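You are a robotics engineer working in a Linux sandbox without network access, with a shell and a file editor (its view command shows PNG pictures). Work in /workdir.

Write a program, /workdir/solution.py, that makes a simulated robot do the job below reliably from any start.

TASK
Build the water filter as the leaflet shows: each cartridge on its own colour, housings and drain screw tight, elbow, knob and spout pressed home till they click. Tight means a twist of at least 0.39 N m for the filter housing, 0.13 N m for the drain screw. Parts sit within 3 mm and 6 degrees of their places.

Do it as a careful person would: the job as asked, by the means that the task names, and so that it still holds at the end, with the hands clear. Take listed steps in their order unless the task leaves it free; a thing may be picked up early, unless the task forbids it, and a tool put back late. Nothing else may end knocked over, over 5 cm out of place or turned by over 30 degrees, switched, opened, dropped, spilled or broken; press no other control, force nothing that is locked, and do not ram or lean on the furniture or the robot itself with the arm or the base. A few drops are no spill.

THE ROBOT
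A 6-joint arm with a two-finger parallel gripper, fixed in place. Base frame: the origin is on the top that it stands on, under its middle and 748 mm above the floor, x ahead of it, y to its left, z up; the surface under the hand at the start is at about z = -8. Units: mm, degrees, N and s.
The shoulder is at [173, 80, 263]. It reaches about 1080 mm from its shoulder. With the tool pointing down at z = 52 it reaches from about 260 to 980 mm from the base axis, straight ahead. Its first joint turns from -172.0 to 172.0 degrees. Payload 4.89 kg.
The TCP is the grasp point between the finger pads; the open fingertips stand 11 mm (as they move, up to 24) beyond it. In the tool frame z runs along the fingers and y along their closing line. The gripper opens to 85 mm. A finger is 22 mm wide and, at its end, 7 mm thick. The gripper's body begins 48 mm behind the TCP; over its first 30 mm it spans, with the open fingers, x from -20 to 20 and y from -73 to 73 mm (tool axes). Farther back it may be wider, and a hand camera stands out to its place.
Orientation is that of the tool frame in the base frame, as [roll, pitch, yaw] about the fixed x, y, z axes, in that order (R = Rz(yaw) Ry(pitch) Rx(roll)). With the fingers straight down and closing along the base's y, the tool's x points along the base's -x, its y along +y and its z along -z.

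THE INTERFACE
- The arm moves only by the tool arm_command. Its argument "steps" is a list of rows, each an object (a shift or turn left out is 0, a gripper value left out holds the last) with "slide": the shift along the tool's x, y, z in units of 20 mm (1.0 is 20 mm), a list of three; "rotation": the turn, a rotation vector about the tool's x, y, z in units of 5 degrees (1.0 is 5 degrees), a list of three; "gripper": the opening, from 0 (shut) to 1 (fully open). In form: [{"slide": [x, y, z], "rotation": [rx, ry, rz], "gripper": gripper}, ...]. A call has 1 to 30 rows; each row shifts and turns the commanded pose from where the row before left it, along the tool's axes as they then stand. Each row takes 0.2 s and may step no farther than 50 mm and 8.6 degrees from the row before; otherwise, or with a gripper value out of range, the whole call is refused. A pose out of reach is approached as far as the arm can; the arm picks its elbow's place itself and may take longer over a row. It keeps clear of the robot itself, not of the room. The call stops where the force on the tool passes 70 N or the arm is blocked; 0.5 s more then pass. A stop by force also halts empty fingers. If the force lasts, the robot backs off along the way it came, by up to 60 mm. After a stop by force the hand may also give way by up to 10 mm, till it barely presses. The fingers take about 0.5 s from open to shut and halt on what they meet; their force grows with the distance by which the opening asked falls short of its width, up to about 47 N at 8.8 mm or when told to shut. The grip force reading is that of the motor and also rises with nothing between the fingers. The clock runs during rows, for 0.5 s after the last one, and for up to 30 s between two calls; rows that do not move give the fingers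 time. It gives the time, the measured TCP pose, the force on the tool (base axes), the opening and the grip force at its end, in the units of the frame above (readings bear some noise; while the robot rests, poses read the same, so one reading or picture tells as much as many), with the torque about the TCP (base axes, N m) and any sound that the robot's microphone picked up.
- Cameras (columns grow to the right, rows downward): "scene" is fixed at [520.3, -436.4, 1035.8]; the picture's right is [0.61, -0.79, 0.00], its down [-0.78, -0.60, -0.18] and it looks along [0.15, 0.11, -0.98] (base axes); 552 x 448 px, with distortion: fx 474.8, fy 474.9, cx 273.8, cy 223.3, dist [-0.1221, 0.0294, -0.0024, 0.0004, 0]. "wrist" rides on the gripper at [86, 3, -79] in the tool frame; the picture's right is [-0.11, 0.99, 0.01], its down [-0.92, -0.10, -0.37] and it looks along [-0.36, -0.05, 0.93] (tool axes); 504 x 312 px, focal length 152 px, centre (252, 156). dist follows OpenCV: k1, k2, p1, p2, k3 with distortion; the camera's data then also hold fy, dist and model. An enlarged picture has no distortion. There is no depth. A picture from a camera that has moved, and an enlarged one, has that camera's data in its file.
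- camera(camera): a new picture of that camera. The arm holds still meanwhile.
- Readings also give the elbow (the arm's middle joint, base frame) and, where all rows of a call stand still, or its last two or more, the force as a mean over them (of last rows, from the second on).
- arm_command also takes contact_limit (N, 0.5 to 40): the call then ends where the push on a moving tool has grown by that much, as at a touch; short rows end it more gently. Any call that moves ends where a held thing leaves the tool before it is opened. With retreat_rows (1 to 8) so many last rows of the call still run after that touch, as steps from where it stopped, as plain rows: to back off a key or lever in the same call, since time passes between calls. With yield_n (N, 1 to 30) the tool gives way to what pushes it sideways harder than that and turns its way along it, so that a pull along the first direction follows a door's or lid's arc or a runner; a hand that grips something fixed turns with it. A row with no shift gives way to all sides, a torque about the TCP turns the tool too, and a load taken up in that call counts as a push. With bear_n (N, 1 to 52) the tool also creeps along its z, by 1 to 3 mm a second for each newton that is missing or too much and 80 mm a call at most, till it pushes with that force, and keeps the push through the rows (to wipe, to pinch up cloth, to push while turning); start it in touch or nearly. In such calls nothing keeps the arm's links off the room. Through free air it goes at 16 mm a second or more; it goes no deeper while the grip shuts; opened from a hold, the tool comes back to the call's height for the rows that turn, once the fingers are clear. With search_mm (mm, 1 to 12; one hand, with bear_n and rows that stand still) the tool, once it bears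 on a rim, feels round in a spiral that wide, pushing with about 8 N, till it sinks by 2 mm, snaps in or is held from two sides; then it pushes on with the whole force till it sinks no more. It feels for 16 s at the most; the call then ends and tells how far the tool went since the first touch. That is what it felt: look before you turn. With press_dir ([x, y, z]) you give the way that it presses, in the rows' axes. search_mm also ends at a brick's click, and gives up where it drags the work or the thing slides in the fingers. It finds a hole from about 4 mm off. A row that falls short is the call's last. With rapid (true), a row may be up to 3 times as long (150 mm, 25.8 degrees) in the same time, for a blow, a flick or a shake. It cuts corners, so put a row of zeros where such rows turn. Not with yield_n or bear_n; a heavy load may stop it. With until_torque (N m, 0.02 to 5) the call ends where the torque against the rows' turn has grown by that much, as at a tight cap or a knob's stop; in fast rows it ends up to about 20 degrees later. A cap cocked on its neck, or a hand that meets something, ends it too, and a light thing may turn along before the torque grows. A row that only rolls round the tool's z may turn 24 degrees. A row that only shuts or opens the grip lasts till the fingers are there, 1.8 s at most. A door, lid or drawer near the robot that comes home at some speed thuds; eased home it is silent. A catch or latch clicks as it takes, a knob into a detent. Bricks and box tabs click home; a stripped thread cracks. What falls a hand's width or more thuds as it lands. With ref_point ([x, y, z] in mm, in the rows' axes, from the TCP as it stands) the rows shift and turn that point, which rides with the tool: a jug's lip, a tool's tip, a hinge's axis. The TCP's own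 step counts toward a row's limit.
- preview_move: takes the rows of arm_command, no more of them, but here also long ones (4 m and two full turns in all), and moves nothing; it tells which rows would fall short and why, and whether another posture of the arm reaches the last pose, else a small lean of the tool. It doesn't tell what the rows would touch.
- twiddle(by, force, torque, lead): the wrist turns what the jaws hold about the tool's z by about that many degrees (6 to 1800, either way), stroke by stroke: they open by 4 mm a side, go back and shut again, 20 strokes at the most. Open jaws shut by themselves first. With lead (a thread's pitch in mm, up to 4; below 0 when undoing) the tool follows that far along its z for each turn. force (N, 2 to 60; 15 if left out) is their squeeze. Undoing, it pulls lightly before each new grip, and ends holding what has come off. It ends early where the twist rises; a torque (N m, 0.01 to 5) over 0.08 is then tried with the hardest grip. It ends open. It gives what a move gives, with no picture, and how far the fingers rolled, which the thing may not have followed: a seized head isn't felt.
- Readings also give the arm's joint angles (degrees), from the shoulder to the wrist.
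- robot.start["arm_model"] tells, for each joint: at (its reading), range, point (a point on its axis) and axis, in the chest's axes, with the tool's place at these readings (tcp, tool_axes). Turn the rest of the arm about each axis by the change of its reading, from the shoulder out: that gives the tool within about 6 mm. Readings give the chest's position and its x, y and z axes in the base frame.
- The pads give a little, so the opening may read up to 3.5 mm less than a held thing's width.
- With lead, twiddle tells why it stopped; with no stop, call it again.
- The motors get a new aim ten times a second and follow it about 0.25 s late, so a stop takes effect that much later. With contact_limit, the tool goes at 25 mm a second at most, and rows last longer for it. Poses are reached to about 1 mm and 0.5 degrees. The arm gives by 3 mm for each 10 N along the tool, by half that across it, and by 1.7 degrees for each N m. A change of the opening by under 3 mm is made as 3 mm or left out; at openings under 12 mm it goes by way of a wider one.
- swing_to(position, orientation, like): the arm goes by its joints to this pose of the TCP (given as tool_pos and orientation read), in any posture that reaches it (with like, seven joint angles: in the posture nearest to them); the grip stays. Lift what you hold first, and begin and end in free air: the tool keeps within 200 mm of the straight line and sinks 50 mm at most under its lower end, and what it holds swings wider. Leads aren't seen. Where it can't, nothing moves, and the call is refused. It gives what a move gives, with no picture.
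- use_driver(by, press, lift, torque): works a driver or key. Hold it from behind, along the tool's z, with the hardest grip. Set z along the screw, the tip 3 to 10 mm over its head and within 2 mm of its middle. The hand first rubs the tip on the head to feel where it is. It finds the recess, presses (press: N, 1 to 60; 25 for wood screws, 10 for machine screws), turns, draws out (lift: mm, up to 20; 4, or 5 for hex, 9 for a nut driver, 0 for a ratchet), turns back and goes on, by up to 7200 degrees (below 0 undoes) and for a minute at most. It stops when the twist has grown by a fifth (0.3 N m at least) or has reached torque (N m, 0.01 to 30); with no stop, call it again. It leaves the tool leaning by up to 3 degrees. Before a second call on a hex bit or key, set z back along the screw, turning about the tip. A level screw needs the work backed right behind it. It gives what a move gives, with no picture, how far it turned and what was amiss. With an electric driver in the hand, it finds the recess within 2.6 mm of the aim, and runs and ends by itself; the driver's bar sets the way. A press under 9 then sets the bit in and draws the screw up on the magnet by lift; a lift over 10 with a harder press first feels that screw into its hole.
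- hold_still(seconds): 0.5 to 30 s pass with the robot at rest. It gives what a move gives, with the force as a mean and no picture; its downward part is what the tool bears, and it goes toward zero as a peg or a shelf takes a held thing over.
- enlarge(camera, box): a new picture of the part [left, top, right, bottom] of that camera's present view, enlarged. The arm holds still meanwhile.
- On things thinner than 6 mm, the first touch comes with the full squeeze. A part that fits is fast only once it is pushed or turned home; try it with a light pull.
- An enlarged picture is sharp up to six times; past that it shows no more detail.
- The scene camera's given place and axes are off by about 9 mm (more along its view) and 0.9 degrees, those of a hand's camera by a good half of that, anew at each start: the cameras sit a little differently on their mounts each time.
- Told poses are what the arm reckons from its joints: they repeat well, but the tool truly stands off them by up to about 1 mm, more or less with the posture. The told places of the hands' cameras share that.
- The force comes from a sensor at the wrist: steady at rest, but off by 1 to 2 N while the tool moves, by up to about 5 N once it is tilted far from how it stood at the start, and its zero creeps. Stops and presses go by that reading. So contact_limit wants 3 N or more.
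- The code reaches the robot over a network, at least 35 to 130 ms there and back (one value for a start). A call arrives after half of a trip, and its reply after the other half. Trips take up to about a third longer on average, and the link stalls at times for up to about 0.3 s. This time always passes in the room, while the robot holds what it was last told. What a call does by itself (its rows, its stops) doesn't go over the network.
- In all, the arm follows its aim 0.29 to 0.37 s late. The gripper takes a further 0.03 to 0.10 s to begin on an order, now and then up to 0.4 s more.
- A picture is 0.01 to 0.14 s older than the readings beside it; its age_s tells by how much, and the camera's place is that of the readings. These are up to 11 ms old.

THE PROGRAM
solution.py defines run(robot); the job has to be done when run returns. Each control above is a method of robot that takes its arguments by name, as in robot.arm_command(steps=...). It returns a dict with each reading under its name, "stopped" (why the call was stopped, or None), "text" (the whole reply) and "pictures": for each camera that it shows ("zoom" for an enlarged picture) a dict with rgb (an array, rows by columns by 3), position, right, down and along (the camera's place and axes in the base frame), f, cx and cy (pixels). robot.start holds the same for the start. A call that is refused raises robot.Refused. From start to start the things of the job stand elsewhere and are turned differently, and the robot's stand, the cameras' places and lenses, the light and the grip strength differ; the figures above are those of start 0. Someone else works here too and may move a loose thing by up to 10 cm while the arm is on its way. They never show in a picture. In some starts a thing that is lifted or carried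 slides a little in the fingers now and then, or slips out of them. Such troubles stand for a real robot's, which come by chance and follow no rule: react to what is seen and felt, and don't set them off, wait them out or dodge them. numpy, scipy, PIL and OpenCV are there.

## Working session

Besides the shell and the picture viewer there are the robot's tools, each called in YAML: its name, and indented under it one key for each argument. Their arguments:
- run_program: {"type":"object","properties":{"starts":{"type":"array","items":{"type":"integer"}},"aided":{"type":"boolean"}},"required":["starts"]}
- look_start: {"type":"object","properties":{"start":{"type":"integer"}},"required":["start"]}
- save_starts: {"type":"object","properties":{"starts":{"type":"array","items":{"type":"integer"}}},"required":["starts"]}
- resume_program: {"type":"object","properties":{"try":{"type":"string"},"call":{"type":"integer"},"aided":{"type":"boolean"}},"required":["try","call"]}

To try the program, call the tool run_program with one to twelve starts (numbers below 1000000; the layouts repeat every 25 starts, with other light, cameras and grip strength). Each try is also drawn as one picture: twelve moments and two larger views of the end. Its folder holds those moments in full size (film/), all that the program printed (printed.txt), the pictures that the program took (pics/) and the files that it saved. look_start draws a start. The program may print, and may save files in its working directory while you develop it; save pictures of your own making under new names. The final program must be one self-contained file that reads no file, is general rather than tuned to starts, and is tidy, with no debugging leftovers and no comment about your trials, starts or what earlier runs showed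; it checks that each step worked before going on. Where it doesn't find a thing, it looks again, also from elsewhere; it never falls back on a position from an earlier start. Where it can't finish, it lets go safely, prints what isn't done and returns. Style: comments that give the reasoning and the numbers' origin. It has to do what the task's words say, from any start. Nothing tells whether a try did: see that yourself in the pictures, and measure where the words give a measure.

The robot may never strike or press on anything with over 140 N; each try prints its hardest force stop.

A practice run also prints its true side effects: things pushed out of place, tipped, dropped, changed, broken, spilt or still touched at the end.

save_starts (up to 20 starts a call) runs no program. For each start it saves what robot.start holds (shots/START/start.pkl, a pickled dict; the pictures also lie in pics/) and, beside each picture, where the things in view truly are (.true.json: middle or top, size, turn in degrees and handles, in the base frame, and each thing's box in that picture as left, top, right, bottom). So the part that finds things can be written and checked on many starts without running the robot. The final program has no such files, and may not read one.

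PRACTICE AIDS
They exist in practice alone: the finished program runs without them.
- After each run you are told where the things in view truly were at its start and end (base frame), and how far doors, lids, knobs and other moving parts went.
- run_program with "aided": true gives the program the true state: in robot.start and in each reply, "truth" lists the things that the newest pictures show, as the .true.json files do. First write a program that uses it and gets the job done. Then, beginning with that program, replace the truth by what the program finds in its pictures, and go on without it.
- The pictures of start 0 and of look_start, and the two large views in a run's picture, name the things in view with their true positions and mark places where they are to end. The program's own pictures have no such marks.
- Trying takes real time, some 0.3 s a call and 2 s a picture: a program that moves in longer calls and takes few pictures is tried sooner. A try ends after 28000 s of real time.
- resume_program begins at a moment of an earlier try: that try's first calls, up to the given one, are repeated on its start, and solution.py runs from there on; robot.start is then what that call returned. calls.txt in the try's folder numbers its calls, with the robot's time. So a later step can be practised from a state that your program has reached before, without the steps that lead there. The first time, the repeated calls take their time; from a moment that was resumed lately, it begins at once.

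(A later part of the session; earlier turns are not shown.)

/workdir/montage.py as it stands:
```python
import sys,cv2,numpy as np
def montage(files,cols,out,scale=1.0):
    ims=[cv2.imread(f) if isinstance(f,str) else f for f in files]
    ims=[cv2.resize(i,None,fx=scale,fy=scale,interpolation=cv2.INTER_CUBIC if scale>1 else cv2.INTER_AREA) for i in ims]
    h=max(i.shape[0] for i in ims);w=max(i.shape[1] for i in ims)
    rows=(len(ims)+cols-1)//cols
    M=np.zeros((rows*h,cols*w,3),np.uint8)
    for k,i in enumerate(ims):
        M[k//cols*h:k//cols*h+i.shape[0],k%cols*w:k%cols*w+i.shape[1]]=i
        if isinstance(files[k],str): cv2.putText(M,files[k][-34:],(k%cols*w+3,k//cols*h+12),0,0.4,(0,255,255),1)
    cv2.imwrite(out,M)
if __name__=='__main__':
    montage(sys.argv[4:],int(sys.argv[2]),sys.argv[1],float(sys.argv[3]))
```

```bash
cd /workdir && ls && wc -l src/*.py && cat build.py ed.py last.sh
```

```text
build.py
ed.py
exp
last.sh
montage.py
pics
runs
shots
sol.py
solution.py
src
start0
tmp
   245 src/a_geometry.py
   192 src/b_arm.py
    95 src/c_parts.py
   355 src/d_vision.py
   154 src/e_search.py
   163 src/f_bench.py
   286 src/g_plan.py
   111 src/h_scout.py
   368 src/i_job.py
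  1969 total
import sys,glob
src=''.join(open(f).read() for f in sorted(glob.glob('/workdir/src/*.py')))
for f in sys.argv[1:]: src+='\n'+(open(f).read() if f.endswith('.py') else f)+'\n'
open('/workdir/solution.py','w').write(src.rstrip()+'\n')
open('/workdir/sol.py','w').write(''.join(open(f).read() for f in sorted(glob.glob('/workdir/src/*.py'))))
compile(src,'solution.py','exec')
def sub(f,a,b):
    import glob
    f=glob.glob('/workdir/src/'+f+'*')[0] if len(f)==1 else f
    s=open(f).read(); assert s.count(a)==1,(f,s.count(a),a); open(f,'w').write(s.replace(a,b))
def cut(f,a,b,new):
    "replace from the start of a up to (not including) b"
    import glob
    f=glob.glob('/workdir/src/'+f+'*')[0] if len(f)==1 else f
    s=open(f).read(); assert s.count(a)==1,(f,s.count(a),a); i=s.index(a); j=s.index(b,i+1) if b else len(s); open(f,'w').write(s[:i]+new+s[j:])
#!/bin/bash
# montage of the zooms of the newest run
d=$(ls -d /workdir/runs/* | tail -1); echo $d; python3 /workdir/montage.py /workdir/tmp/m1.png ${1:-4} ${2:-0.8} $d/pics/*zoom*.png; [ -n "$3" ] && cut -c1-400 $d/printed.txt | head -$3
exit 0
```

```bash
cd /workdir && cat src/a_geometry.py src/b_arm.py
```

```text
import functools
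import heapq
import itertools

import cv2
import numpy as np
from scipy import ndimage
from scipy.spatial.distance import cdist
from scipy.spatial.transform import Rotation

# --------------------------------------------------------------------------------------------------
# Geometry. Lengths are in mm and angles in degrees throughout.
# --------------------------------------------------------------------------------------------------

EX, EY, UP = np.eye(3)


def unit(v):
    v = np.asarray(v, float)
    return v / np.maximum(np.linalg.norm(v, axis=-1, keepdims=True), 1e-9)


def dot(a, b):
    return np.einsum('...i,...i', a, b)


def cross(a, b):
    """As np.cross, which is slow for single vectors."""
    return np.array([a[1] * b[2] - a[2] * b[1], a[2] * b[0] - a[0] * b[2], a[0] * b[1] - a[1] * b[0]])


def dist(a, b):
    return float(np.linalg.norm(np.subtract(a, b)))


def turn(vector):
    """The rotation matrix of a rotation vector."""
    return cv2.Rodrigues(np.radians(np.asarray(vector, float)))[0]


def turn_vector(matrix):
    return np.degrees(Rotation.from_matrix(matrix).as_rotvec())


def level(angle):
    """The level unit vector with that heading."""
    return np.array([np.cos(np.radians(angle)), np.sin(np.radians(angle)), 0.0])


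def heading(v):
    return float(np.degrees(np.arctan2(v[1], v[0])))


def wrap(angle):
    return (angle + 180.0) % 360.0 - 180.0


def angle_between(a, b):
    return float(np.degrees(np.arccos(np.clip(unit(a) @ unit(b), -1, 1))))


def swing_onto(a, b):
    """The least rotation that takes direction a to direction b."""
    return turn(unit(cross(a, b)) * angle_between(a, b))


def across(axis):
    """Two unit vectors square to the axis and to each other."""
    u = unit(cross(axis, EX if abs(axis[0]) < 0.9 else EY))
    return u, cross(axis, u)


class Pose:
    """A frame: its origin p, and its axes as the columns of R."""

    def __init__(self, p=(0, 0, 0), R=np.eye(3)):
        self.p, self.R = np.array(p, float), np.array(R, float)
        self.x, self.y, self.z = self.R.T

    def __matmul__(self, other):
        if isinstance(other, Pose):
            return Pose(self @ other.p, self.R @ other.R)
        return np.asarray(other) @ self.R.T + self.p

    def inverse(self):
        return Pose(-self.R.T @ self.p, self.R.T)

    def local(self, points):
        return (np.asarray(points) - self.p) @ self.R

    def shifted(self, by):
        return Pose(self.p + by, self.R)

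    def turned(self, matrix, about=None):
        about = self.p if about is None else about
        return Pose(about + matrix @ (self.p - about), matrix @ self.R)

    def toward(self, other, share):
        return Pose(self.p + share * (other.p - self.p),
                    self.R @ turn(share * turn_vector(self.R.T @ other.R)))

    def angle_to(self, other):
        return float(np.degrees(np.arccos(np.clip((np.sum(self.R * other.R) - 1) / 2, -1, 1))))


# Sight lines that graze a solid by less than this pass it, so that it doesn't hide its own outline.
GRAZE = 0.15


class Rod:
    """A cylinder or cone from a to b (points, or heights on the z axis), perhaps with a bore.

    rims tells which of its ends show as a line in a picture; a clear rod hides nothing; lobes is
    the share by which the radius swells and shrinks, eight times round.
    """

    def __init__(self, a, b, radius, end_radius=None, bore=0.0, rims=(0, 1), clear=False, lobes=0.0):
        self.a, self.b = (v * UP if np.isscalar(v) else np.array(v, float) for v in (a, b))
        self.radii = np.array([radius, radius if end_radius is None else end_radius], float)
        self.bore, self.rims, self.clear, self.lobes = bore, rims, clear, lobes
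        self.length, self.axis = dist(self.a, self.b), unit(self.b - self.a)
        self.middle = (self.a + self.b) / 2
        self.reach = float(np.hypot(self.length / 2, self.radii.max()))

    def placed(self, pose, scale=1.0):
        return Rod(pose @ (self.a * scale), pose @ (self.b * scale), *self.radii * scale,
                   self.bore * scale, self.rims, self.clear, self.lobes)

    def distance(self, points):
        """How far the points are from the solid; below zero inside it."""
        d = points - self.a
        t = d @ self.axis
        r = np.sqrt(np.maximum(dot(d, d) - t * t, 0))
        radial = r - self.radii[0] - np.diff(self.radii) * np.clip(t / self.length, 0, 1)
        if self.bore:
            radial = np.maximum(radial, self.bore - r)
        axial = np.abs(t - self.length / 2) - self.length / 2
        return (np.hypot(np.maximum(radial, 0), np.maximum(axial, 0))
                + np.minimum(np.maximum(radial, axial), 0))

    def hides(self, points, eye):
        """Which points it hides: their sight lines run between its ends, mantle and bore."""
        if self.clear:
            return np.zeros(len(points), bool)
        start, ray = points - self.a, eye - points
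        height, climb = start @ self.axis, ray @ self.axis + 1e-9
        ends = (np.array([[GRAZE], [self.length - GRAZE]]) - height) / climb
        start, ray = start - np.outer(height, self.axis), ray - np.outer(climb, self.axis)
        speed = dot(ray, ray) + 1e-9
        nearest = -dot(start, ray) / speed
        miss = dot(start, start) - nearest ** 2 * speed
        outer, inner = (np.sqrt(np.maximum(radius ** 2 - miss, 0) / speed)
                        for radius in (self.radii.min() - GRAZE, self.bore and self.bore + GRAZE))
        enter = np.maximum(np.maximum(ends.min(axis=0), nearest - outer), 0)
        leave = np.minimum(np.minimum(ends.max(axis=0), nearest + outer), 1)
        return (enter < leave) & ((enter < nearest - inner) | (leave > nearest + inner))

    def circle(self, share, radius, spacing):
        """Points round the axis at that share of the length, and their tangents."""
        u, v = across(self.axis)
        angles = np.linspace(0, 2 * np.pi, max(6, int(2 * np.pi * radius / spacing)), endpoint=False)
        angles = angles[:, None]
        out, along = np.cos(angles) * u + np.sin(angles) * v, np.cos(angles) * v - np.sin(angles) * u
        return (self.a + share * (self.b - self.a) + radius * (1 - self.lobes * np.cos(8 * angles)) * out,
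                along + 8 * self.lobes * np.sin(8 * angles) * out)

    def lines(self, eye, spacing):
        """Points and tangents of its rims and of its two flanks as seen from the eye."""
        for end in self.rims:
            for radius in filter(None, (self.radii[end], self.bore)):
                yield self.circle(end, radius, spacing)
        height = (eye - self.a) @ self.axis
        aside = eye - self.a - height * self.axis
        slope = (self.radii[1] - self.radii[0]) / self.length
        cosine = (self.radii[0] + slope * height) / max(np.linalg.norm(aside), 1e-6)
        # A foreshortened flank gets fewer points, so that it counts as much as it shows.
        count = round(self.length * np.linalg.norm(aside) / dist(eye, self.a) / spacing)
        if abs(cosine) < 1 and count:
            shares = (np.arange(count)[:, None] + 0.5) / count
            for sine in np.sqrt(1 - cosine ** 2) * np.array([-1, 1]):
                out = cosine * unit(aside) + sine * cross(self.axis, unit(aside))
                first, last = self.a + self.radii[0] * out, self.b + self.radii[1] * out
                yield first + shares * (last - first), np.tile(unit(last - first), (count, 1))

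    def skin(self, spacing):
        """Points spread over its mantle and its end faces."""
        shares = np.linspace(0, 1, int(self.length / spacing) + 2)
        rings = [(share, np.interp(share, (0, 1), self.radii)) for share in shares]
        rings += [(end, radius) for end in self.rims
                  for radius in np.arange(self.radii[end] - spacing, self.bore, -spacing)]
        return np.concatenate([self.circle(*ring, spacing)[0] for ring in rings])


class Box:
    """A box between two corners that are given in a frame."""

    def __init__(self, low, high, pose=Pose()):
        self.pose = Pose(pose @ (np.add(low, high) / 2), pose.R)
        self.half = np.abs(np.subtract(high, low)) / 2
        self.middle, self.reach = self.pose.p, float(np.linalg.norm(self.half))

    def placed(self, pose, scale=1.0):
        return Box(-self.half * scale, self.half * scale, pose @ Pose(self.middle * scale, self.pose.R))

    def distance(self, points):
        d = np.abs(self.pose.local(points)) - self.half
        return np.linalg.norm(np.maximum(d, 0), axis=-1) + np.minimum(d.max(axis=-1), 0)

    def hides(self, points, eye):
        start = self.pose.local(points)
        faces = (np.array([-1, 1])[:, None, None] * (self.half - GRAZE) - start) / (
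            self.pose.local(eye) - start + 1e-9)
        return np.maximum(faces.min(axis=0).max(axis=1), 0) < np.minimum(faces.max(axis=0).min(axis=1), 1)


def hidden(points, eye, solids):
    """Which of the points lie behind one of the solids."""
    covered = np.zeros(len(points), bool)
    if len(points):
        rays = unit(points - eye)
        for solid in solids:
            toward = solid.middle - eye
            if toward @ toward - max((rays @ toward).max(), 0) ** 2 < solid.reach ** 2:
                covered |= solid.hides(points, eye)
    return covered


class Shape:
    """A part's solid, made of rods, in the part's own frame."""

    def __init__(self, rods, scale=1.0):
        self.rods = [rod.placed(Pose(), scale) for rod in rods]
        self.skin = np.concatenate([rod.skin(6.0) for rod in self.rods])
        self.middle = (self.skin.min(axis=0) + self.skin.max(axis=0)) / 2
        self.reach = float(np.linalg.norm(self.skin - self.middle, axis=1).max())

    def outline(self, pose, eye, spacing):
        """Points and tangents of the lines that it shows to the eye when it stands at the pose."""
        eye = pose.local(eye)
        lines = [line for rod in self.rods for line in rod.lines(eye, spacing)]
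        points, tangents = (np.concatenate(column) for column in zip(*lines))
        seen = ~hidden(points, eye, self.rods)
        return pose @ points[seen], tangents[seen] @ pose.R.T


# --------------------------------------------------------------------------------------------------
# The arm: kinematics, its bulk, and moves along a list of poses.
# --------------------------------------------------------------------------------------------------

FULL_OPENING = 85.0
PAD_LENGTH, PAD_WIDTH = 37.0, 22.0


class Trouble(Exception):
    """A step didn't work out; the caller looks again and tries anew."""


def tool_axes(azimuth, tilt=0.0):
    """Jaws level, the camera toward azimuth; a tilt above 0 points the fingers that way too."""
    x = level(azimuth)
    return np.column_stack([x, cross(-UP, x), -UP]) @ turn(EY * tilt)


def tip_length(opening):
    """How far the fingertips stand beyond the TCP: 11 mm open and 24 shut, on links of 57 mm."""
    return float(np.sqrt(57.0 ** 2 - (opening / 2 - 5.5) ** 2) - 32.7)


def beads(a, b, radius, spacing=None):
    """A row of spheres (x, y, z, radius) from a to b."""
    count = int(dist(a, b) / (spacing or radius)) + 2
    return np.c_[np.linspace(a, b, count), np.full(count, radius)]


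def carried(pose, spheres):
    return np.column_stack([pose @ spheres[:, :3], spheres[:, 3]])


class Kinematics:
    """Closed-form kinematics of the elbow-up posture that the arm starts in."""

    def __init__(self, start):
        model = start['arm_model']
        points, side = np.array(model['point']), np.array(model['axis'][1])
        self.origin = points[0] + start['chest position']
        self.upper, self.fore = dist(points[0], points[3]), dist(points[3], points[4])
        self.shoulder_offset, self.fore_offset, self.offset = (points[[1, 4, 5]] - points[0]) @ side
        to_tcp = np.array(model['tcp']) - points[5]
        self.link, self.hand = (abs(to_tcp @ model['axis'][joint]) for joint in (5, 6))
        # The third of the seven listed joints is a dummy. The limits keep the arm off its stops
        # and off its singular postures: the straight elbow and the aligned wrist.
        self.low, self.high = np.delete(np.array(model['range']), 2, axis=0).T + [[4], [-4]]
        self.low[2], self.low[4], self.high[4] = 10.0, 18.0, 162.0

    def joints(self, pose):
        """The joint angles for a pose of the TCP, or None where it is out of reach."""
        centre = pose.p - self.hand * pose.z - self.origin
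        radius = np.hypot(*centre[:2])
        if radius < 1.2 * self.offset:
            return None
        q1 = heading(centre) - np.degrees(np.arcsin(self.offset / radius))
        out, side = level(q1), level(q1 + 90)
        pitch = np.arctan2(-pose.z @ out, -pose.z[2])
        link = np.cos(pitch) * out - np.sin(pitch) * UP
        u, z = (centre - self.link * link) @ np.c_[out, UP]
        cosine = (u * u + z * z - self.upper ** 2 - self.fore ** 2) / (2 * self.upper * self.fore)
        if abs(cosine) > 1:
            return None
        q3 = np.arccos(cosine)
        q2 = np.arctan2(u, z) - np.arctan2(self.fore * np.sin(q3), self.upper + self.fore * cosine)
        q5 = np.arccos(np.clip(pose.z @ side, -1, 1))
        q6 = np.arctan2(pose.y @ link, -pose.x @ link)
        q = np.r_[q1, np.degrees([q2, q3, q2 + q3 - pitch, q5, q6])]
        return q if np.all((q >= self.low) & (q <= self.high)) else None

    def chain(self, q):
        """The elbow, the three points of the wrist, and the pose of the TCP."""
        out, side = level(q[0]), level(q[0] + 90)
        a, b, pitch = np.radians([q[1], q[1] + q[2], q[1] + q[2] - q[3]])
        elbow = self.origin + self.fore_offset * side + self.upper * (np.sin(a) * out + np.cos(a) * UP)
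        first = elbow + self.fore * (np.sin(b) * out + np.cos(b) * UP)
        second = first + (self.offset - self.fore_offset) * side
        link = np.cos(pitch) * out - np.sin(pitch) * UP
        third = second + self.link * link
        z = turn(-link * q[4]) @ side
        R = np.column_stack([-link, cross(link, z), z]) @ turn(UP * q[5])
        return (elbow, first, second, third), Pose(third + self.hand * z, R)

    def bulk(self, q):
        """Forearm and wrist as spheres, and upper arm and forearm as rods for the hand to avoid."""
        (elbow, first, second, third), pose = self.chain(q)
        side = level(q[0] + 90)
        # Each wrist housing juts out behind its joint.
        spheres = [beads(elbow, first, 48), beads(first - 20 * side, second, 48, 30),
                   beads(second - 25 * unit(third - second), third, 48, 30),
                   beads(third - 25 * pose.z, third, 48, 30)]
        upper = self.origin + self.shoulder_offset * side, elbow + (self.shoulder_offset - self.fore_offset) * side
        return np.concatenate(spheres), [Rod(*upper, 65), Rod(elbow, first, 50)]


@functools.lru_cache
def hand_spheres(opening, lens):
    """The hand as spheres in the tool frame, as measured in pictures of it from two sides."""
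    half, tip = opening / 2, tip_length(opening)
    finger = [beads((x, half + 3.5, tip - 3.5), (x, half + 3.5, tip - 36), 3.8, 5) for x in (-7.5, 0, 7.5)]
    finger += [beads((0, half + 8, tip - 13), (0, half + 8, tip - 40), 7)]
    for x in (-7, 7):
        finger += [beads((x, half + 9, tip - 47), (x, half + 26, tip - 50), 8.5),
                   beads((x, half + 26, tip - 50), (x, 58 + opening / 10, -68 - opening / 4), 8.5),
                   beads((1.6 * x, half + 9, tip - 47), (1.6 * x, 13, -80), 8)]
    finger = np.concatenate(finger)
    camera = lens.p - 16 * lens.z
    return np.concatenate([
        finger, finger * (1, -1, 1, 1),
        beads((0, -12, -70), (0, 12, -70), 22, 12), beads((0, -24, -88), (0, 24, -88), 23, 16),
        beads((0, 0, -128), (0, 0, -220), 42, 20), beads((-38, 0, -102), (-38, 0, -110), 26),
        beads(camera - 5 * lens.x, camera + 5 * lens.x, 22), beads(camera, (38, 0, -122), 14)])


class Arm:
    """Moves the robot and keeps its latest readings."""

    def __init__(self, robot):
        self.robot = robot
        self.kinematics = Kinematics(robot.start)
        self.heard = ''
        self.note(robot.start)
        # Rows add up from the commanded pose, which under load is not the measured one.
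        self.aim = self.pose

    def note(self, reply):
        self.pose = Pose(reply['tool_pos'],
                         Rotation.from_euler('xyz', reply['orientation'], degrees=True).as_matrix())
        self.q = np.delete(np.array(reply['joint angles'], float), 2)
        self.force = np.array(reply['contact_force'], float)
        self.torque = np.array(reply['wrist_torque'], float)
        self.opening, self.squeeze = reply['grip_width'], reply['grasp_force']
        self.stopped = reply['stopped']
        self.heard += str(reply.get('heard', ''))

    def command(self, rows, **options):
        self.note(self.robot.arm_command(steps=rows, **options))

    def unloaded(self):
        """In free air the tool is where it was told to be."""
        self.aim = self.pose

    def follow(self, goals, step=40.0, swing=7.0, **options):
        """Go straight from pose to pose, by at most step and swing a row. False if stopped.

        A number among the poses sets the opening.
        """
        rows, way = [], [self.aim]
        for goal in goals:
            start = way[-1]
            if not isinstance(goal, Pose):
                rows.append({'gripper': float(np.clip(goal / FULL_OPENING, 0, 1))})
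                way.append(start)
                continue
            count = max(1, int(np.ceil(max(dist(start.p, goal.p) / step, start.angle_to(goal) / swing) - 1e-3)))
            for k in range(count):
                here, there = way[-1], start.toward(goal, (k + 1) / count)
                rows.append({'slide': (here.local(there.p) / 20).round(6).tolist(),
                             'rotation': (turn_vector(here.R.T @ there.R) / 5).round(6).tolist()})
                way.append(there)
        for first in range(0, len(rows), 30):
            leg = way[first:first + 31]
            self.command(rows[first:first + 30], **options)
            self.aim = leg[-1]
            if self.stopped:
                # A stop leaves the commanded pose on the path, as far along as the tool got.
                fine = [a.toward(b, share) for a, b in zip(leg, leg[1:]) for share in np.linspace(0, 1, 21)]
                self.aim = min(fine, key=lambda at: dist(at.p, self.pose.p) + at.angle_to(self.pose))
                return False
        return True

    def shift(self, by, **options):
        return self.follow([self.aim.shifted(by)], **options)

    def screwing(self, angle, advance=0.0):
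        """Poses that roll the tool on by that angle, and advance it along its z."""
        shares = np.linspace(0, 1, 2 + int(abs(angle) / 120))[1:]
        return [self.aim @ Pose(share * advance * UP, turn(share * angle * UP)) for share in shares]

    def grip(self, opening):
        self.follow([opening, self.aim])

    def rest(self):
        """Stand still for a moment: only then do force and torque read true."""
        self.command([{}, {}])

    def bear(self, force, **options):
        """Press straight down. Giving way to the sides keeps the arm's flexing from dragging the base."""
        self.command([{}] * 4, bear_n=force, press_dir=(-self.pose.R[2]).tolist(), **(options or {'yield_n': 2}))
        self.unloaded()
```

```bash
cd /workdir && cat src/c_parts.py src/d_vision.py
```

```text
# --------------------------------------------------------------------------------------------------
# The kit. Its sizes were measured in close pictures and are given for a base plate 240 mm long;
# the whole kit scales with the plate, which is measured anew each time.
# --------------------------------------------------------------------------------------------------

PLATE = Box((-120, -60, 0), (120, 60, 26.6))
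PLATE_TOP, DISC_TOP, PORT_TOP, BOSS_TOP = 26.6, 37.2, 38.1, 42.0
BOSS_PITCH, BOSS_RADIUS = 76.0, 22.4
BOSSES = [np.array([x, 23.73, 0]) for x in (0, -BOSS_PITCH, BOSS_PITCH)]
PORTS = [np.array([x, -39.69, 0]) for x in (-100, -38, 38, 100)]
BOSS_RODS = [Rod(PLATE_TOP, BOSS_TOP, 22.0, bore=19.1, rims=(1,)),
             Rod(DISC_TOP - 0.4, DISC_TOP, 16.8, bore=10.0, rims=(1,))]
PORT_RODS = [Rod(PLATE_TOP, PORT_TOP, 9.45, rims=(1,))]
BASE_RODS = ([rod.placed(Pose(at)) for at in BOSSES for rod in BOSS_RODS]
             + [rod.placed(Pose(at)) for at in PORTS for rod in PORT_RODS])

# The rings wait on a ridge, the tubes and the spout in a rack; heights are over the table.
RIDGE_TOP = 10.6
RACK = Box((-113, -57, 0), (113, 57, 15.3))
RACK_TUBES = np.array([(x, -36.5, 3.3) for x in (-93, -31, 31)])
RACK_SPOUT = np.array([93.5, 0, 6.0])

# A leaflet is a board that leans back, with a scale of its own.
BOARD_WIDTH, BOARD_HEIGHT, BOARD_LEAN = 389.0, 279.0, 30.0

# The fingertips reach this far beyond the point at which a part is gripped.
GRIP_DEPTH = 8.0


def lying(height, roll=0.0):
    """A part's pose on its side, its axis along x at that height."""
    return Pose(height * UP, turn(EY * 90) @ turn(UP * roll))


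def tipped(height, angle):
    """A part's pose when tipped over by that angle, its foot at that height."""
    return Pose(height * UP, turn(EY * angle))


class Kind:
    """A kind of part, in its own frame: z up its axis from its foot.

    tone: how it stands out in a picture, at the height and radius that core gives.
    rests: its poses on a flat top, the usual ones first.
    grips: (x, z, width, closing) for the point between the pads and their closing line, None where
    any across the axis will do; the better ones first.
    heights: of its foot over the table where it meets its seat, where it comes to rest in it, and
    when it is home.
    period: the turn about z after which it looks the same, 0 if it is round.
    """

    def __init__(self, name, rods, tone, core, rests, grips, heights, period=0, two_ended=False):
        self.name, self.rods, self.tone, self.core = name, rods, tone, core
        self.rests, self.grips, self.period, self.two_ended = rests, grips, period, two_ended
        self.entry, self.rest, self.home = heights


def cartridge(colour, tone):
    return Kind(colour + ' cartridge', [Rod(0, 81.5, 18, bore=6.8)], tone, (78, 10), [Pose(), lying(18)],
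                [(0, 70, 36, None), (0, 58, 36, None)], (TUBE_TOP, DISC_TOP, DISC_TOP), two_ended=True)


TUBE_TOP = PLATE_TOP + 95
PUSH_FIT = (PORT_TOP, 29.6, 27.6)
HOOK = [(22.2 - 22.2 * np.cos(a), 0, 100.3 + 22.2 * np.sin(a)) for a in np.linspace(0, np.pi, 7)]

# A ring is pinched by its wall. The inner finger can't pass the boss, so it falls the last bit.
RING = Kind('seal ring', [Rod(1.05, 3.45, 26.2, bore=22.8)], 'red', (2.3, 24.5), [Pose()],
            [(23.6, GRIP_DEPTH + 0.7, 5.2, EX)], (BOSS_TOP, BOSS_TOP + 1, PLATE_TOP), two_ended=True)
TUBE = Kind('core tube', [Rod(0, 95, 6.05, bore=3.75)], None, (48, 0), [Pose(), lying(6)],
            [(0, 82, 12.2, None), (0, 66, 12.2, None)], (DISC_TOP, PLATE_TOP, PLATE_TOP), two_ended=True)
CARTRIDGES = [cartridge('white', 'light'), cartridge('black', 'dark'), cartridge('orange', 'yellow')]
HOUSING = Kind('housing', [Rod(0, 12.5, 26.3, bore=23.4), Rod(12.5, 92, 25.4, rims=(), clear=True),
                           Rod(92, 96.7, 25.4, 19, rims=(), clear=True), Rod(96.7, 110, 16.5)],
               'light', (103, 5), [Pose(), lying(25.8), tipped(110, 180)],
               [(0, 108.5, 33.2, None), (0, 76, 50.6, None), (0, 55, 50.6, None)], (TUBE_TOP, 37.5, 30.7))
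SCREW = Kind('drain screw', [Rod(0, 10.1, 4.5, rims=(0,)), Rod(10.1, 22.2, 10)], 'yellow', (16, 3),
             [Pose(), lying(10), tipped(2.7, 56), tipped(23, 180)],
             [(0, 22, 19.8, None), (0, 17, 19.8, None), (0, 11, 19.8, None), (0, 11.3, 22.6, UP)], (PORT_TOP, 34.7, 27.6))
KNOB = Kind('knob', [Rod(0, 10.9, 4.5, rims=(0,)), Rod(10.9, 24.8, 12, lobes=0.05),
                     Rod(24.8, 27.2, 12, 10.2, rims=(1,), lobes=0.05)], 'dark', (18, 3),
            [Pose(), lying(12.2), tipped(2.6, 51), tipped(27.2, 180)], 
            [(0, 22, 24.7, EX), (0, 13.6, 24.7, EX), (0, 13.6, 27.2, UP)], PUSH_FIT, period=45)
# On its side the elbow rolls by 6 degrees, till its outlet touches the table.
ELBOW = Kind('elbow', [Rod(0, 10.2, 4.5, rims=(0,)), Rod(10.2, 31, 8.1, rims=(0,)), Rod(31, 33.6, 8.1, 5.4),
                       Rod((0, 0, 24.5), (18.9, 0, 24.5), 6.3, rims=(1,))], 'light', (23, 2),
             [lying(7.7, 84), lying(7.7, -84), tipped(2, 48), tipped(33.6, 180), tipped(18.9, 90), Pose()],
             [(5.4, 24.5, 28.5, EX), (0, 24.5, 16.2, EY), (5.4, 17, 28.5, EX), (2, 16.8, 33.6, UP)], PUSH_FIT, period=360)
SPOUT = Kind('spout', [Rod(0, 10, 4.5, rims=(0,)), Rod(10, 35, 7.9), Rod(35, 100.3, 4.25, rims=())]
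             + [Rod(a, b, 4.25, rims=()) for a, b in zip(HOOK, HOOK[1:])]
             + [Rod(HOOK[-1], (44.4, 0, 91), 4.25, rims=(1,))], None, (60, 0),
             [lying(7, 86), lying(7, -86)],
             [(0, 100, 8.5, EY), (0, 82, 8.5, None), (0, 62, 8.5, None)], PUSH_FIT, period=360)


# --------------------------------------------------------------------------------------------------
# Vision. Light, colours and exposure vary, so parts are told by their outlines and by how they
# stand out from what is round them, never by a fixed colour.
# --------------------------------------------------------------------------------------------------

# Each tone as a function of the logarithms of red, green and blue, so that gain drops out.
TONES = {'light': lambda r, g, b: np.minimum(np.minimum(r, g), b),
         'dark': lambda r, g, b: -np.maximum(np.maximum(r, g), b),
         'red': lambda r, g, b: r - g,
         'yellow': lambda r, g, b: 0.7 * g - b}
DIRECTIONS = 8
FINE = 64


def sample(image, pixels, mode=cv2.INTER_LINEAR):
    """The image at an array of (column, row); OpenCV takes under 32768 of them in a line."""
    flat = np.clip(pixels, -9, 9999).astype(np.float32).reshape(1, -1, 2)
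    values = [cv2.remap(image, flat[:, first:first + 32000], None, mode)[0]
              for first in range(0, flat.shape[1], 32000)]
    return np.concatenate(values or [image[0, :0]]).reshape(pixels.shape[:-1] + image.shape[2:])


def joined(tiles):
    """Tiles stacked top to bottom, their exposures evened out at the seams."""
    steps = [np.median((above[-1] + 1.0) / (below[0] + 1.0), axis=0) for above, below in zip(tiles, tiles[1:])]
    gains = np.cumprod([np.ones(3)] + steps, axis=0)
    gains = np.float32(gains / np.median(gains, axis=0))
    return np.concatenate([tile * gain for tile, gain in zip(tiles, gains)])


def mosaic(rows):
    """One picture from rows of adjoining enlarged ones."""
    strips = [joined([tile['rgb'].swapaxes(0, 1) for tile in row]).swapaxes(0, 1) for row in rows]
    return dict(rows[0][0], rgb=np.ascontiguousarray(joined(strips)))


def camera_pose(picture):
    axes = np.column_stack([picture['right'], picture['down'], picture['along']])
    return Pose(picture['position'], Rotation.from_matrix(axes).as_matrix())


class Shot:
    """A picture of the hand's camera, with the hand (spheres in the base frame) masked out."""

    def __init__(self, picture, hand, correction):
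        self.told, self.told_focus = camera_pose(picture), picture['f']
        self.centre = np.array([picture['cx'], picture['cy']]) - 0.5
        self.correct(correction)
        # Whole numbers, FINE to a grey level, take half the memory of floats.
        self.image = (FINE * cv2.GaussianBlur(picture['rgb'], (0, 0), 0.9)).astype(np.uint16)
        # Most of a picture is flat, so its weaker slopes tell the grain.
        self.grain = max(0.7, float(np.percentile(np.linalg.norm(self.slopes(self.lattice(6))[..., 0], axis=2), 35)))
        self.open = self.beside(hand)
        self.maps = {}

    def correct(self, correction):
        """Apply the camera's true offset (3), turn (3) and change of focal length (percent)."""
        self.camera = self.told @ Pose(correction[:3], turn(correction[3:6]))
        self.eye = self.camera.p
        self.focus = self.told_focus * (1 + correction[6] / 100)

    @property
    def rgb(self):
        return self.image / np.float32(FINE)

    def colours(self, pixels):
        return sample(self.image, pixels) / np.float32(FINE)

    def slopes(self, pixels):
        """How the three colours change there, to the right and downward."""
        return np.stack([self.colours(pixels + way) - self.colours(pixels - way) for way in np.eye(2)], axis=-1) / 2

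    def lattice(self, spacing):
        steps = (np.arange((spacing - 1) / 2, size, spacing) for size in self.image.shape[1::-1])
        return np.stack(np.meshgrid(*steps), axis=-1)

    def beside(self, hand):
        """A mask of the pixels that the hand leaves open; it is worked out for every sixth."""
        hand = hand[self.camera.local(hand[:, :3])[:, 2] > hand[:, 3]]
        toward = hand[:, :3] - self.eye
        grazing = np.sqrt(dot(toward, toward) - hand[:, 3] ** 2)
        free = np.uint8([np.all(row @ toward.T < grazing, axis=1) for row in self.rays(self.lattice(6))])
        mask = cv2.resize(free, self.image.shape[1::-1], interpolation=cv2.INTER_NEAREST)
        return cv2.erode(mask, np.ones((7, 7), np.uint8), borderValue=0)

    def project(self, points):
        local = self.camera.local(points)
        return self.centre + self.focus * local[..., :2] / np.maximum(local[..., 2:], 1e-3)

    def rays(self, pixels):
        flat = (pixels - self.centre) / self.focus
        return unit(np.concatenate([flat, np.ones_like(flat[..., :1])], axis=-1)) @ self.camera.R.T

    def pixel_size(self, point):
        return dist(point, self.eye) / self.focus

    def shows(self, points):
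        return sample(self.open, self.project(points), cv2.INTER_NEAREST) > 0

    def contrast(self, tone):
        """How far each pixel stands out in that tone from the ground, 75 pixels round it: 0 to 255."""
        if tone not in self.maps:
            value = cv2.blur(TONES[tone](*cv2.split(np.log(self.rgb + 8))), (3, 3))
            ground = cv2.morphologyEx(cv2.blur(value, (9, 9)), cv2.MORPH_OPEN, np.ones((75, 75), np.uint8))
            self.maps[tone] = np.uint8(255 * np.clip((value - ground) / 0.6, 0, 1))
        return self.maps[tone]

    def line_map(self):
        """For each direction, stacked: how plainly a line of it passes within 2 pixels."""
        if 'lines' not in self.maps:
            cos = sin = 0
            for channel in cv2.split(self.image):
                right, down = (cv2.Sobel(channel, cv2.CV_32F, x, 1 - x, scale=1 / 8 / FINE) for x in (1, 0))
                cos, sin = cos + right * right - down * down, sin + 2 * right * down
            power = np.hypot(cos, sin) + 1e-6
            weight = 255 * power / (power + np.float32(5 * self.grain) ** 2)
            layers = []
            for angle in np.linspace(0, 2 * np.pi, DIRECTIONS, endpoint=False, dtype=np.float32):
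                match = np.maximum(-(cos * np.cos(angle) + sin * np.sin(angle)) / power, 0)
                layers.append(cv2.dilate((weight * match * match).astype(np.uint8), np.ones((5, 5), np.uint8)))
            self.maps['lines'] = np.stack(layers) * self.open
        return self.maps['lines']

    def outline(self, shape, pose, spacing, solids=()):
        """The points of a part's outline that this picture shows, and their directions in it."""
        points, tangents = shape.outline(pose, self.eye, spacing)
        seen = self.shows(points) & ~hidden(points, self.eye, solids)
        points, tangents = points[seen], tangents[seen]
        return points, unit(self.project(points + 0.1 * tangents) - self.project(points))


class Camera:
    """Takes enlarged pictures with the hand's camera."""

    def __init__(self, arm):
        self.arm, self.picture = arm, arm.robot.start['pictures']['wrist']
        self.lens = arm.pose.inverse() @ camera_pose(self.picture)
        self.frame = np.array(self.picture['rgb'].shape[1::-1], float)
        self.correction = np.zeros(7)

    def tiles(self, low, high, zoom):
        """The region between two corners of the plain picture, enlarged piece by piece."""
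        tile = self.frame / zoom
        counts = np.clip(np.ceil((high - low) / tile - 0.05), 1, int(zoom)).astype(int)
        first = np.clip((low + high - counts * tile) / 2, 0, self.frame - counts * tile)

        def piece(corner):
            box = np.r_[corner, np.minimum(corner + tile, self.frame)]
            return self.arm.robot.enlarge(camera='wrist', box=box.clip(0).tolist())['pictures']['zoom']

        rows = [[piece(first + tile * (i, j)) for i in range(counts[0])] for j in range(counts[1])]
        return Shot(mosaic(rows), carried(self.arm.pose, hand_spheres(self.arm.opening, self.lens)), self.correction)

    def panorama(self):
        return self.tiles(0 * self.frame, self.frame, 3)

    def look(self, points, margin=10.0, pixel_size=0.45):
        """A picture of the points and so much round them, in which a pixel spans no more than that."""
        local = (self.arm.pose @ self.lens).local(points)
        scale = self.picture['f'] / np.maximum(local[:, 2:], 20)
        middle = self.picture['cx'], self.picture['cy']
        low = np.clip(middle + ((local[:, :2] - margin) * scale).min(axis=0), 0, self.frame - 1)
        high = np.clip(middle + ((local[:, :2] + margin) * scale).max(axis=0), low + 1, self.frame)
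        # Past six times an enlargement shows nothing more.
        zoom = max(min(self.frame / (high - low)), round(1 / (pixel_size * np.median(scale))))
        return self.tiles(low, high, min(zoom, 6))


class Edges:
    """The edges that a picture shows within reach (in mm) of a part's outline."""

    def __init__(self, shot, shape, pose, reach, solids=()):
        self.shot, self.size = shot, shot.pixel_size(pose @ shape.middle)
        spacing = max(2.5 * self.size, 1.0)
        points, along = shot.outline(shape, pose, spacing, solids)
        normals = along[:, ::-1] * (1, -1)
        span = max(1.5, reach / self.size)
        step = max(0.5, span / 16)
        offsets = step * np.arange(-np.ceil(span / step) - 1, np.ceil(span / step) + 2)
        pixels = shot.project(points)[:, None] + offsets[:, None] * normals[:, None]
        slopes = shot.slopes(pixels)
        crossing, running = (np.linalg.norm(dot(slopes, way[:, None, None]), axis=2) for way in (normals, along))
        before, here, after = crossing[:, :-2], crossing[:, 1:-1], crossing[:, 2:]
        # An edge is a peak that runs within 27 degrees of the outline; the nearer one is preferred.
        peaks = (here > before) & (here >= after) & (here > 2 * running[:, 1:-1]) & (here > 2.5 * shot.grain)
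        merit = peaks * np.sqrt(here) * np.exp(-0.8 * (offsets[1:-1] / span) ** 2)
        rows = np.flatnonzero(peaks.any(axis=1))
        best = rows, merit[rows].argmax(axis=1)
        between = 0.5 * (before - after)[best] / (before - 2 * here + after)[best]
        self.points, self.normals = points[rows], normals[rows]
        self.pixels = pixels[:, 1:-1][best] + (step * between)[:, None] * self.normals
        self.sought, self.length = len(points), len(points) * spacing
        self.tolerance = 0.35 + 0.6 * self.size

    def misses(self, motion=Pose()):
        """How far the outline, so moved, is from these edges, in mm."""
        return dot(self.shot.project(motion @ self.points) - self.pixels, self.normals) * self.size


def robust_step(misses, start, spread, soft):
    """A Gauss-Newton step that makes the misses small, discounting those well over soft.

    The unknowns stand at start, and are drawn to zero with the given standard deviations.
    """
    now = misses(0 * start)
    slopes = np.column_stack([(misses(1e-3 * way) - now) / 1e-3 for way in np.eye(len(start))])
    prior = np.diag(1 / np.square(spread))
    step = 0 * start
    for _ in range(6):
        # Neighbouring edge points err alike, so each counts as a tenth of a measurement.
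        weights = 0.1 / (soft ** 2 + (now + slopes @ step) ** 2)
        step = -np.linalg.solve(slopes.T * weights @ slopes + prior, slopes.T @ (weights * now) + prior @ start)
    return step


def fit(shape, pose, shots, spread, reach=4.0, solids=(), frame=None):
    """Pull a part's outline onto the edges in the pictures.

    spread: how freely it shifts along and turns about the axes of frame, by default level axes
    through its middle. Gives its pose, and the share of the outline in view that lies on edges.
    """
    frame = frame or Pose(pose @ shape.middle)
    guess, change = pose, np.zeros(6)

    def motion(x):
        return frame @ Pose(x[:3], turn(x[3:])) @ frame.inverse()

    for span in np.geomspace(reach, 0.8, 2 + int(2 * np.log(max(reach, 1)))):
        found = [Edges(shot, shape, pose, span, solids) for shot in shots]
        tolerance = np.concatenate([np.full(len(edges.points), edges.tolerance) for edges in found])
        undo = motion(change).inverse()

        def misses(step):
            moved = motion(change + step) @ undo
            return np.concatenate([edges.misses(moved) for edges in found])

        step = robust_step(misses, change, spread, np.maximum(span / 3, tolerance / 2))
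        hits = np.sum(np.abs(misses(step)) < tolerance)
        change = change + step
        pose = motion(change) @ guess
    # The ten added points keep a scrap of outline from passing for the whole.
    return pose, hits / (sum(edges.sought for edges in found) + 10)


def ground_grid(centre, radius, height, spacing=3.5):
    """Level points that fill a circle."""
    steps = np.arange(-radius, radius + 1e-6, spacing)
    x, y = (values.ravel() for values in np.meshgrid(steps, steps))
    return np.c_[x + centre[0], y + centre[1], np.full(len(x), height)][np.hypot(x, y) <= radius]


def standing_out(shots, tone, places, pattern, solids):
    """The mean contrast at a pattern of points over each place, in the pictures that show it."""
    total, count = np.zeros((2, len(places)))
    middles = places + pattern.mean(axis=0)
    for shot in shots:
        seen = np.flatnonzero(shot.shows(middles))
        seen = seen[~hidden(middles[seen], shot.eye, solids)]
        total[seen] += sample(shot.contrast(tone), shot.project(places[seen] + pattern[:, None])).mean(axis=0)
        count[seen] += 1
    return total / np.maximum(count, min(len(shots), 1.4))


def line_scores(shape, pose, shifts, shots, solids=()):
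    """How well the part's outline lies on lines, for each of these shifts of its pose."""
    total, count = np.zeros(len(shifts)), 12
    for shot in shots:
        points, along = shot.outline(shape, pose, np.clip(shape.reach / 8, 3, 7), solids)
        layers = np.round(np.arctan2(along[:, 1], along[:, 0]) / np.pi * DIRECTIONS).astype(int) % DIRECTIONS
        lines = shot.line_map()
        pixels = np.clip(shot.project(points + shifts[:, None]) + 0.5, 0, np.array(lines.shape[:0:-1]) - 1)
        total += lines[layers, pixels[..., 1].astype(int), pixels[..., 0].astype(int)].sum(axis=1) / 255
        count += len(points)
    return total / count


def top_view(shot, image, corner, size, spacing):
    """The image laid onto a level rectangle that begins at the corner; x runs along its columns."""
    row = corner + np.outer(np.arange(0, size[0], spacing), EX)
    return sample(image, np.float32([shot.project(row + y * EY) for y in np.arange(0, size[1], spacing)]))


def peaks_of(image, window, count):
    """The (column, row) of the highest local maxima."""
    rows, columns = np.nonzero((image == ndimage.maximum_filter(image, window)) & (image > 0))
    return np.c_[columns, rows][np.argsort(-image[rows, columns])[:count]]


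def base_guesses(shot):
    """Poses and scales of the base, from pairs of bull's-eyes such as its bosses make."""
    # The table is about level with the robot's foot, which puts the bosses near this height.
    corner, spacing = np.r_[shot.eye[:2] - 600, 40.0], 1.5
    view = top_view(shot, np.log(shot.rgb[..., 2] + 8) * shot.open, corner, (1200, 1200), spacing)
    slope = cv2.Sobel(view, -1, 1, 0) + 1j * cv2.Sobel(view, -1, 0, 1)
    doubled = (slope ** 2 / (np.abs(slope) ** 2 + 0.2)).astype(np.complex64)
    x, y = np.meshgrid(*[spacing * np.arange(-18, 19)] * 2)
    pattern = np.exp(2j * np.arctan2(y, x)) * (np.abs(np.hypot(x, y) - 16) < 11)
    roundness = cv2.filter2D(doubled.real, -1, pattern.real) + cv2.filter2D(doubled.imag, -1, pattern.imag)
    centres = corner + spacing * np.c_[peaks_of(roundness, 21, 7), np.zeros(7)]
    for middle, end in itertools.permutations(centres, 2):
        scale = dist(middle, end) / BOSS_PITCH
        if 0.85 < scale < 1.4:
            for yaw in heading(end - middle) + np.array([0, 180]):
                axes = turn(UP * yaw)
                yield Pose(middle - axes @ (BOSSES[0] + 39 * UP) * scale, axes), scale


def calibrate(pose, scale, shots, correction, reaches):
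    """Fit the base's pose and scale together with the camera's error, from views of the base."""
    # The camera's error is told to be about 5 mm and 0.5 degrees; the base may be anywhere.
    spread = np.r_[5, 5, 9, 0.5, 0.5, 0.5, 0.5, np.full(5, 50.0)]
    for reach in reaches:
        found = []
        for shot in shots:
            shot.correct(correction)
            shape = Shape(BASE_RODS, scale)
            # Each view is matched on its own first: they don't agree until the camera is known.
            shifts = ground_grid((0, 0), reach, 0, 1.5)
            near = pose.shifted(shifts[line_scores(shape, pose, shifts, [shot]).argmax()]) if reach > 3 else pose
            near, share = fit(shape, near, [shot], (9, 9, 9, 0.01, 0.01, 3), min(reach, 2.5))
            if share > 0.4:
                edges = Edges(shot, shape, near, 0.8)
                edges.points = near.local(edges.points)
                found.append(edges)
        if len(found) < 2:
            raise Trouble('the base shows in too few views')

        def moved(x):
            return pose.shifted(x[7:10]).turned(turn(UP * x[10]))

        def misses(x):
            for edges in found:
                edges.shot.correct(correction + x[:7])
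            grown = Pose(moved(x).p, moved(x).R * (1 + x[11] / 100))
            return np.concatenate([edges.misses(grown) for edges in found])

        soft = np.concatenate([np.full(len(edges.points), edges.tolerance / 2) for edges in found])
        step = robust_step(misses, np.r_[correction, np.zeros(5)], spread, np.maximum(soft, reach / 15))
        pose, scale, correction = moved(step), scale * (1 + step[11] / 100), correction + step[:7]
    for shot in shots:
        shot.correct(correction)
    return pose, scale, correction


def find_base(shots):
    """The likeliest pose and scale of the base, and the share of its outline that is there."""
    best = (None, 1.0, 0.0)
    for shot in shots:
        for pose, scale in base_guesses(shot):
            pose, share = fit(Shape(BASE_RODS, scale), pose, [shot], (9, 9, 9, 0.01, 0.01, 3))
            if share > best[2] and shot.shows(pose @ (np.array(PORTS + BOSSES) * scale)).sum() >= 5:
                best = pose, scale, share
    return best
```

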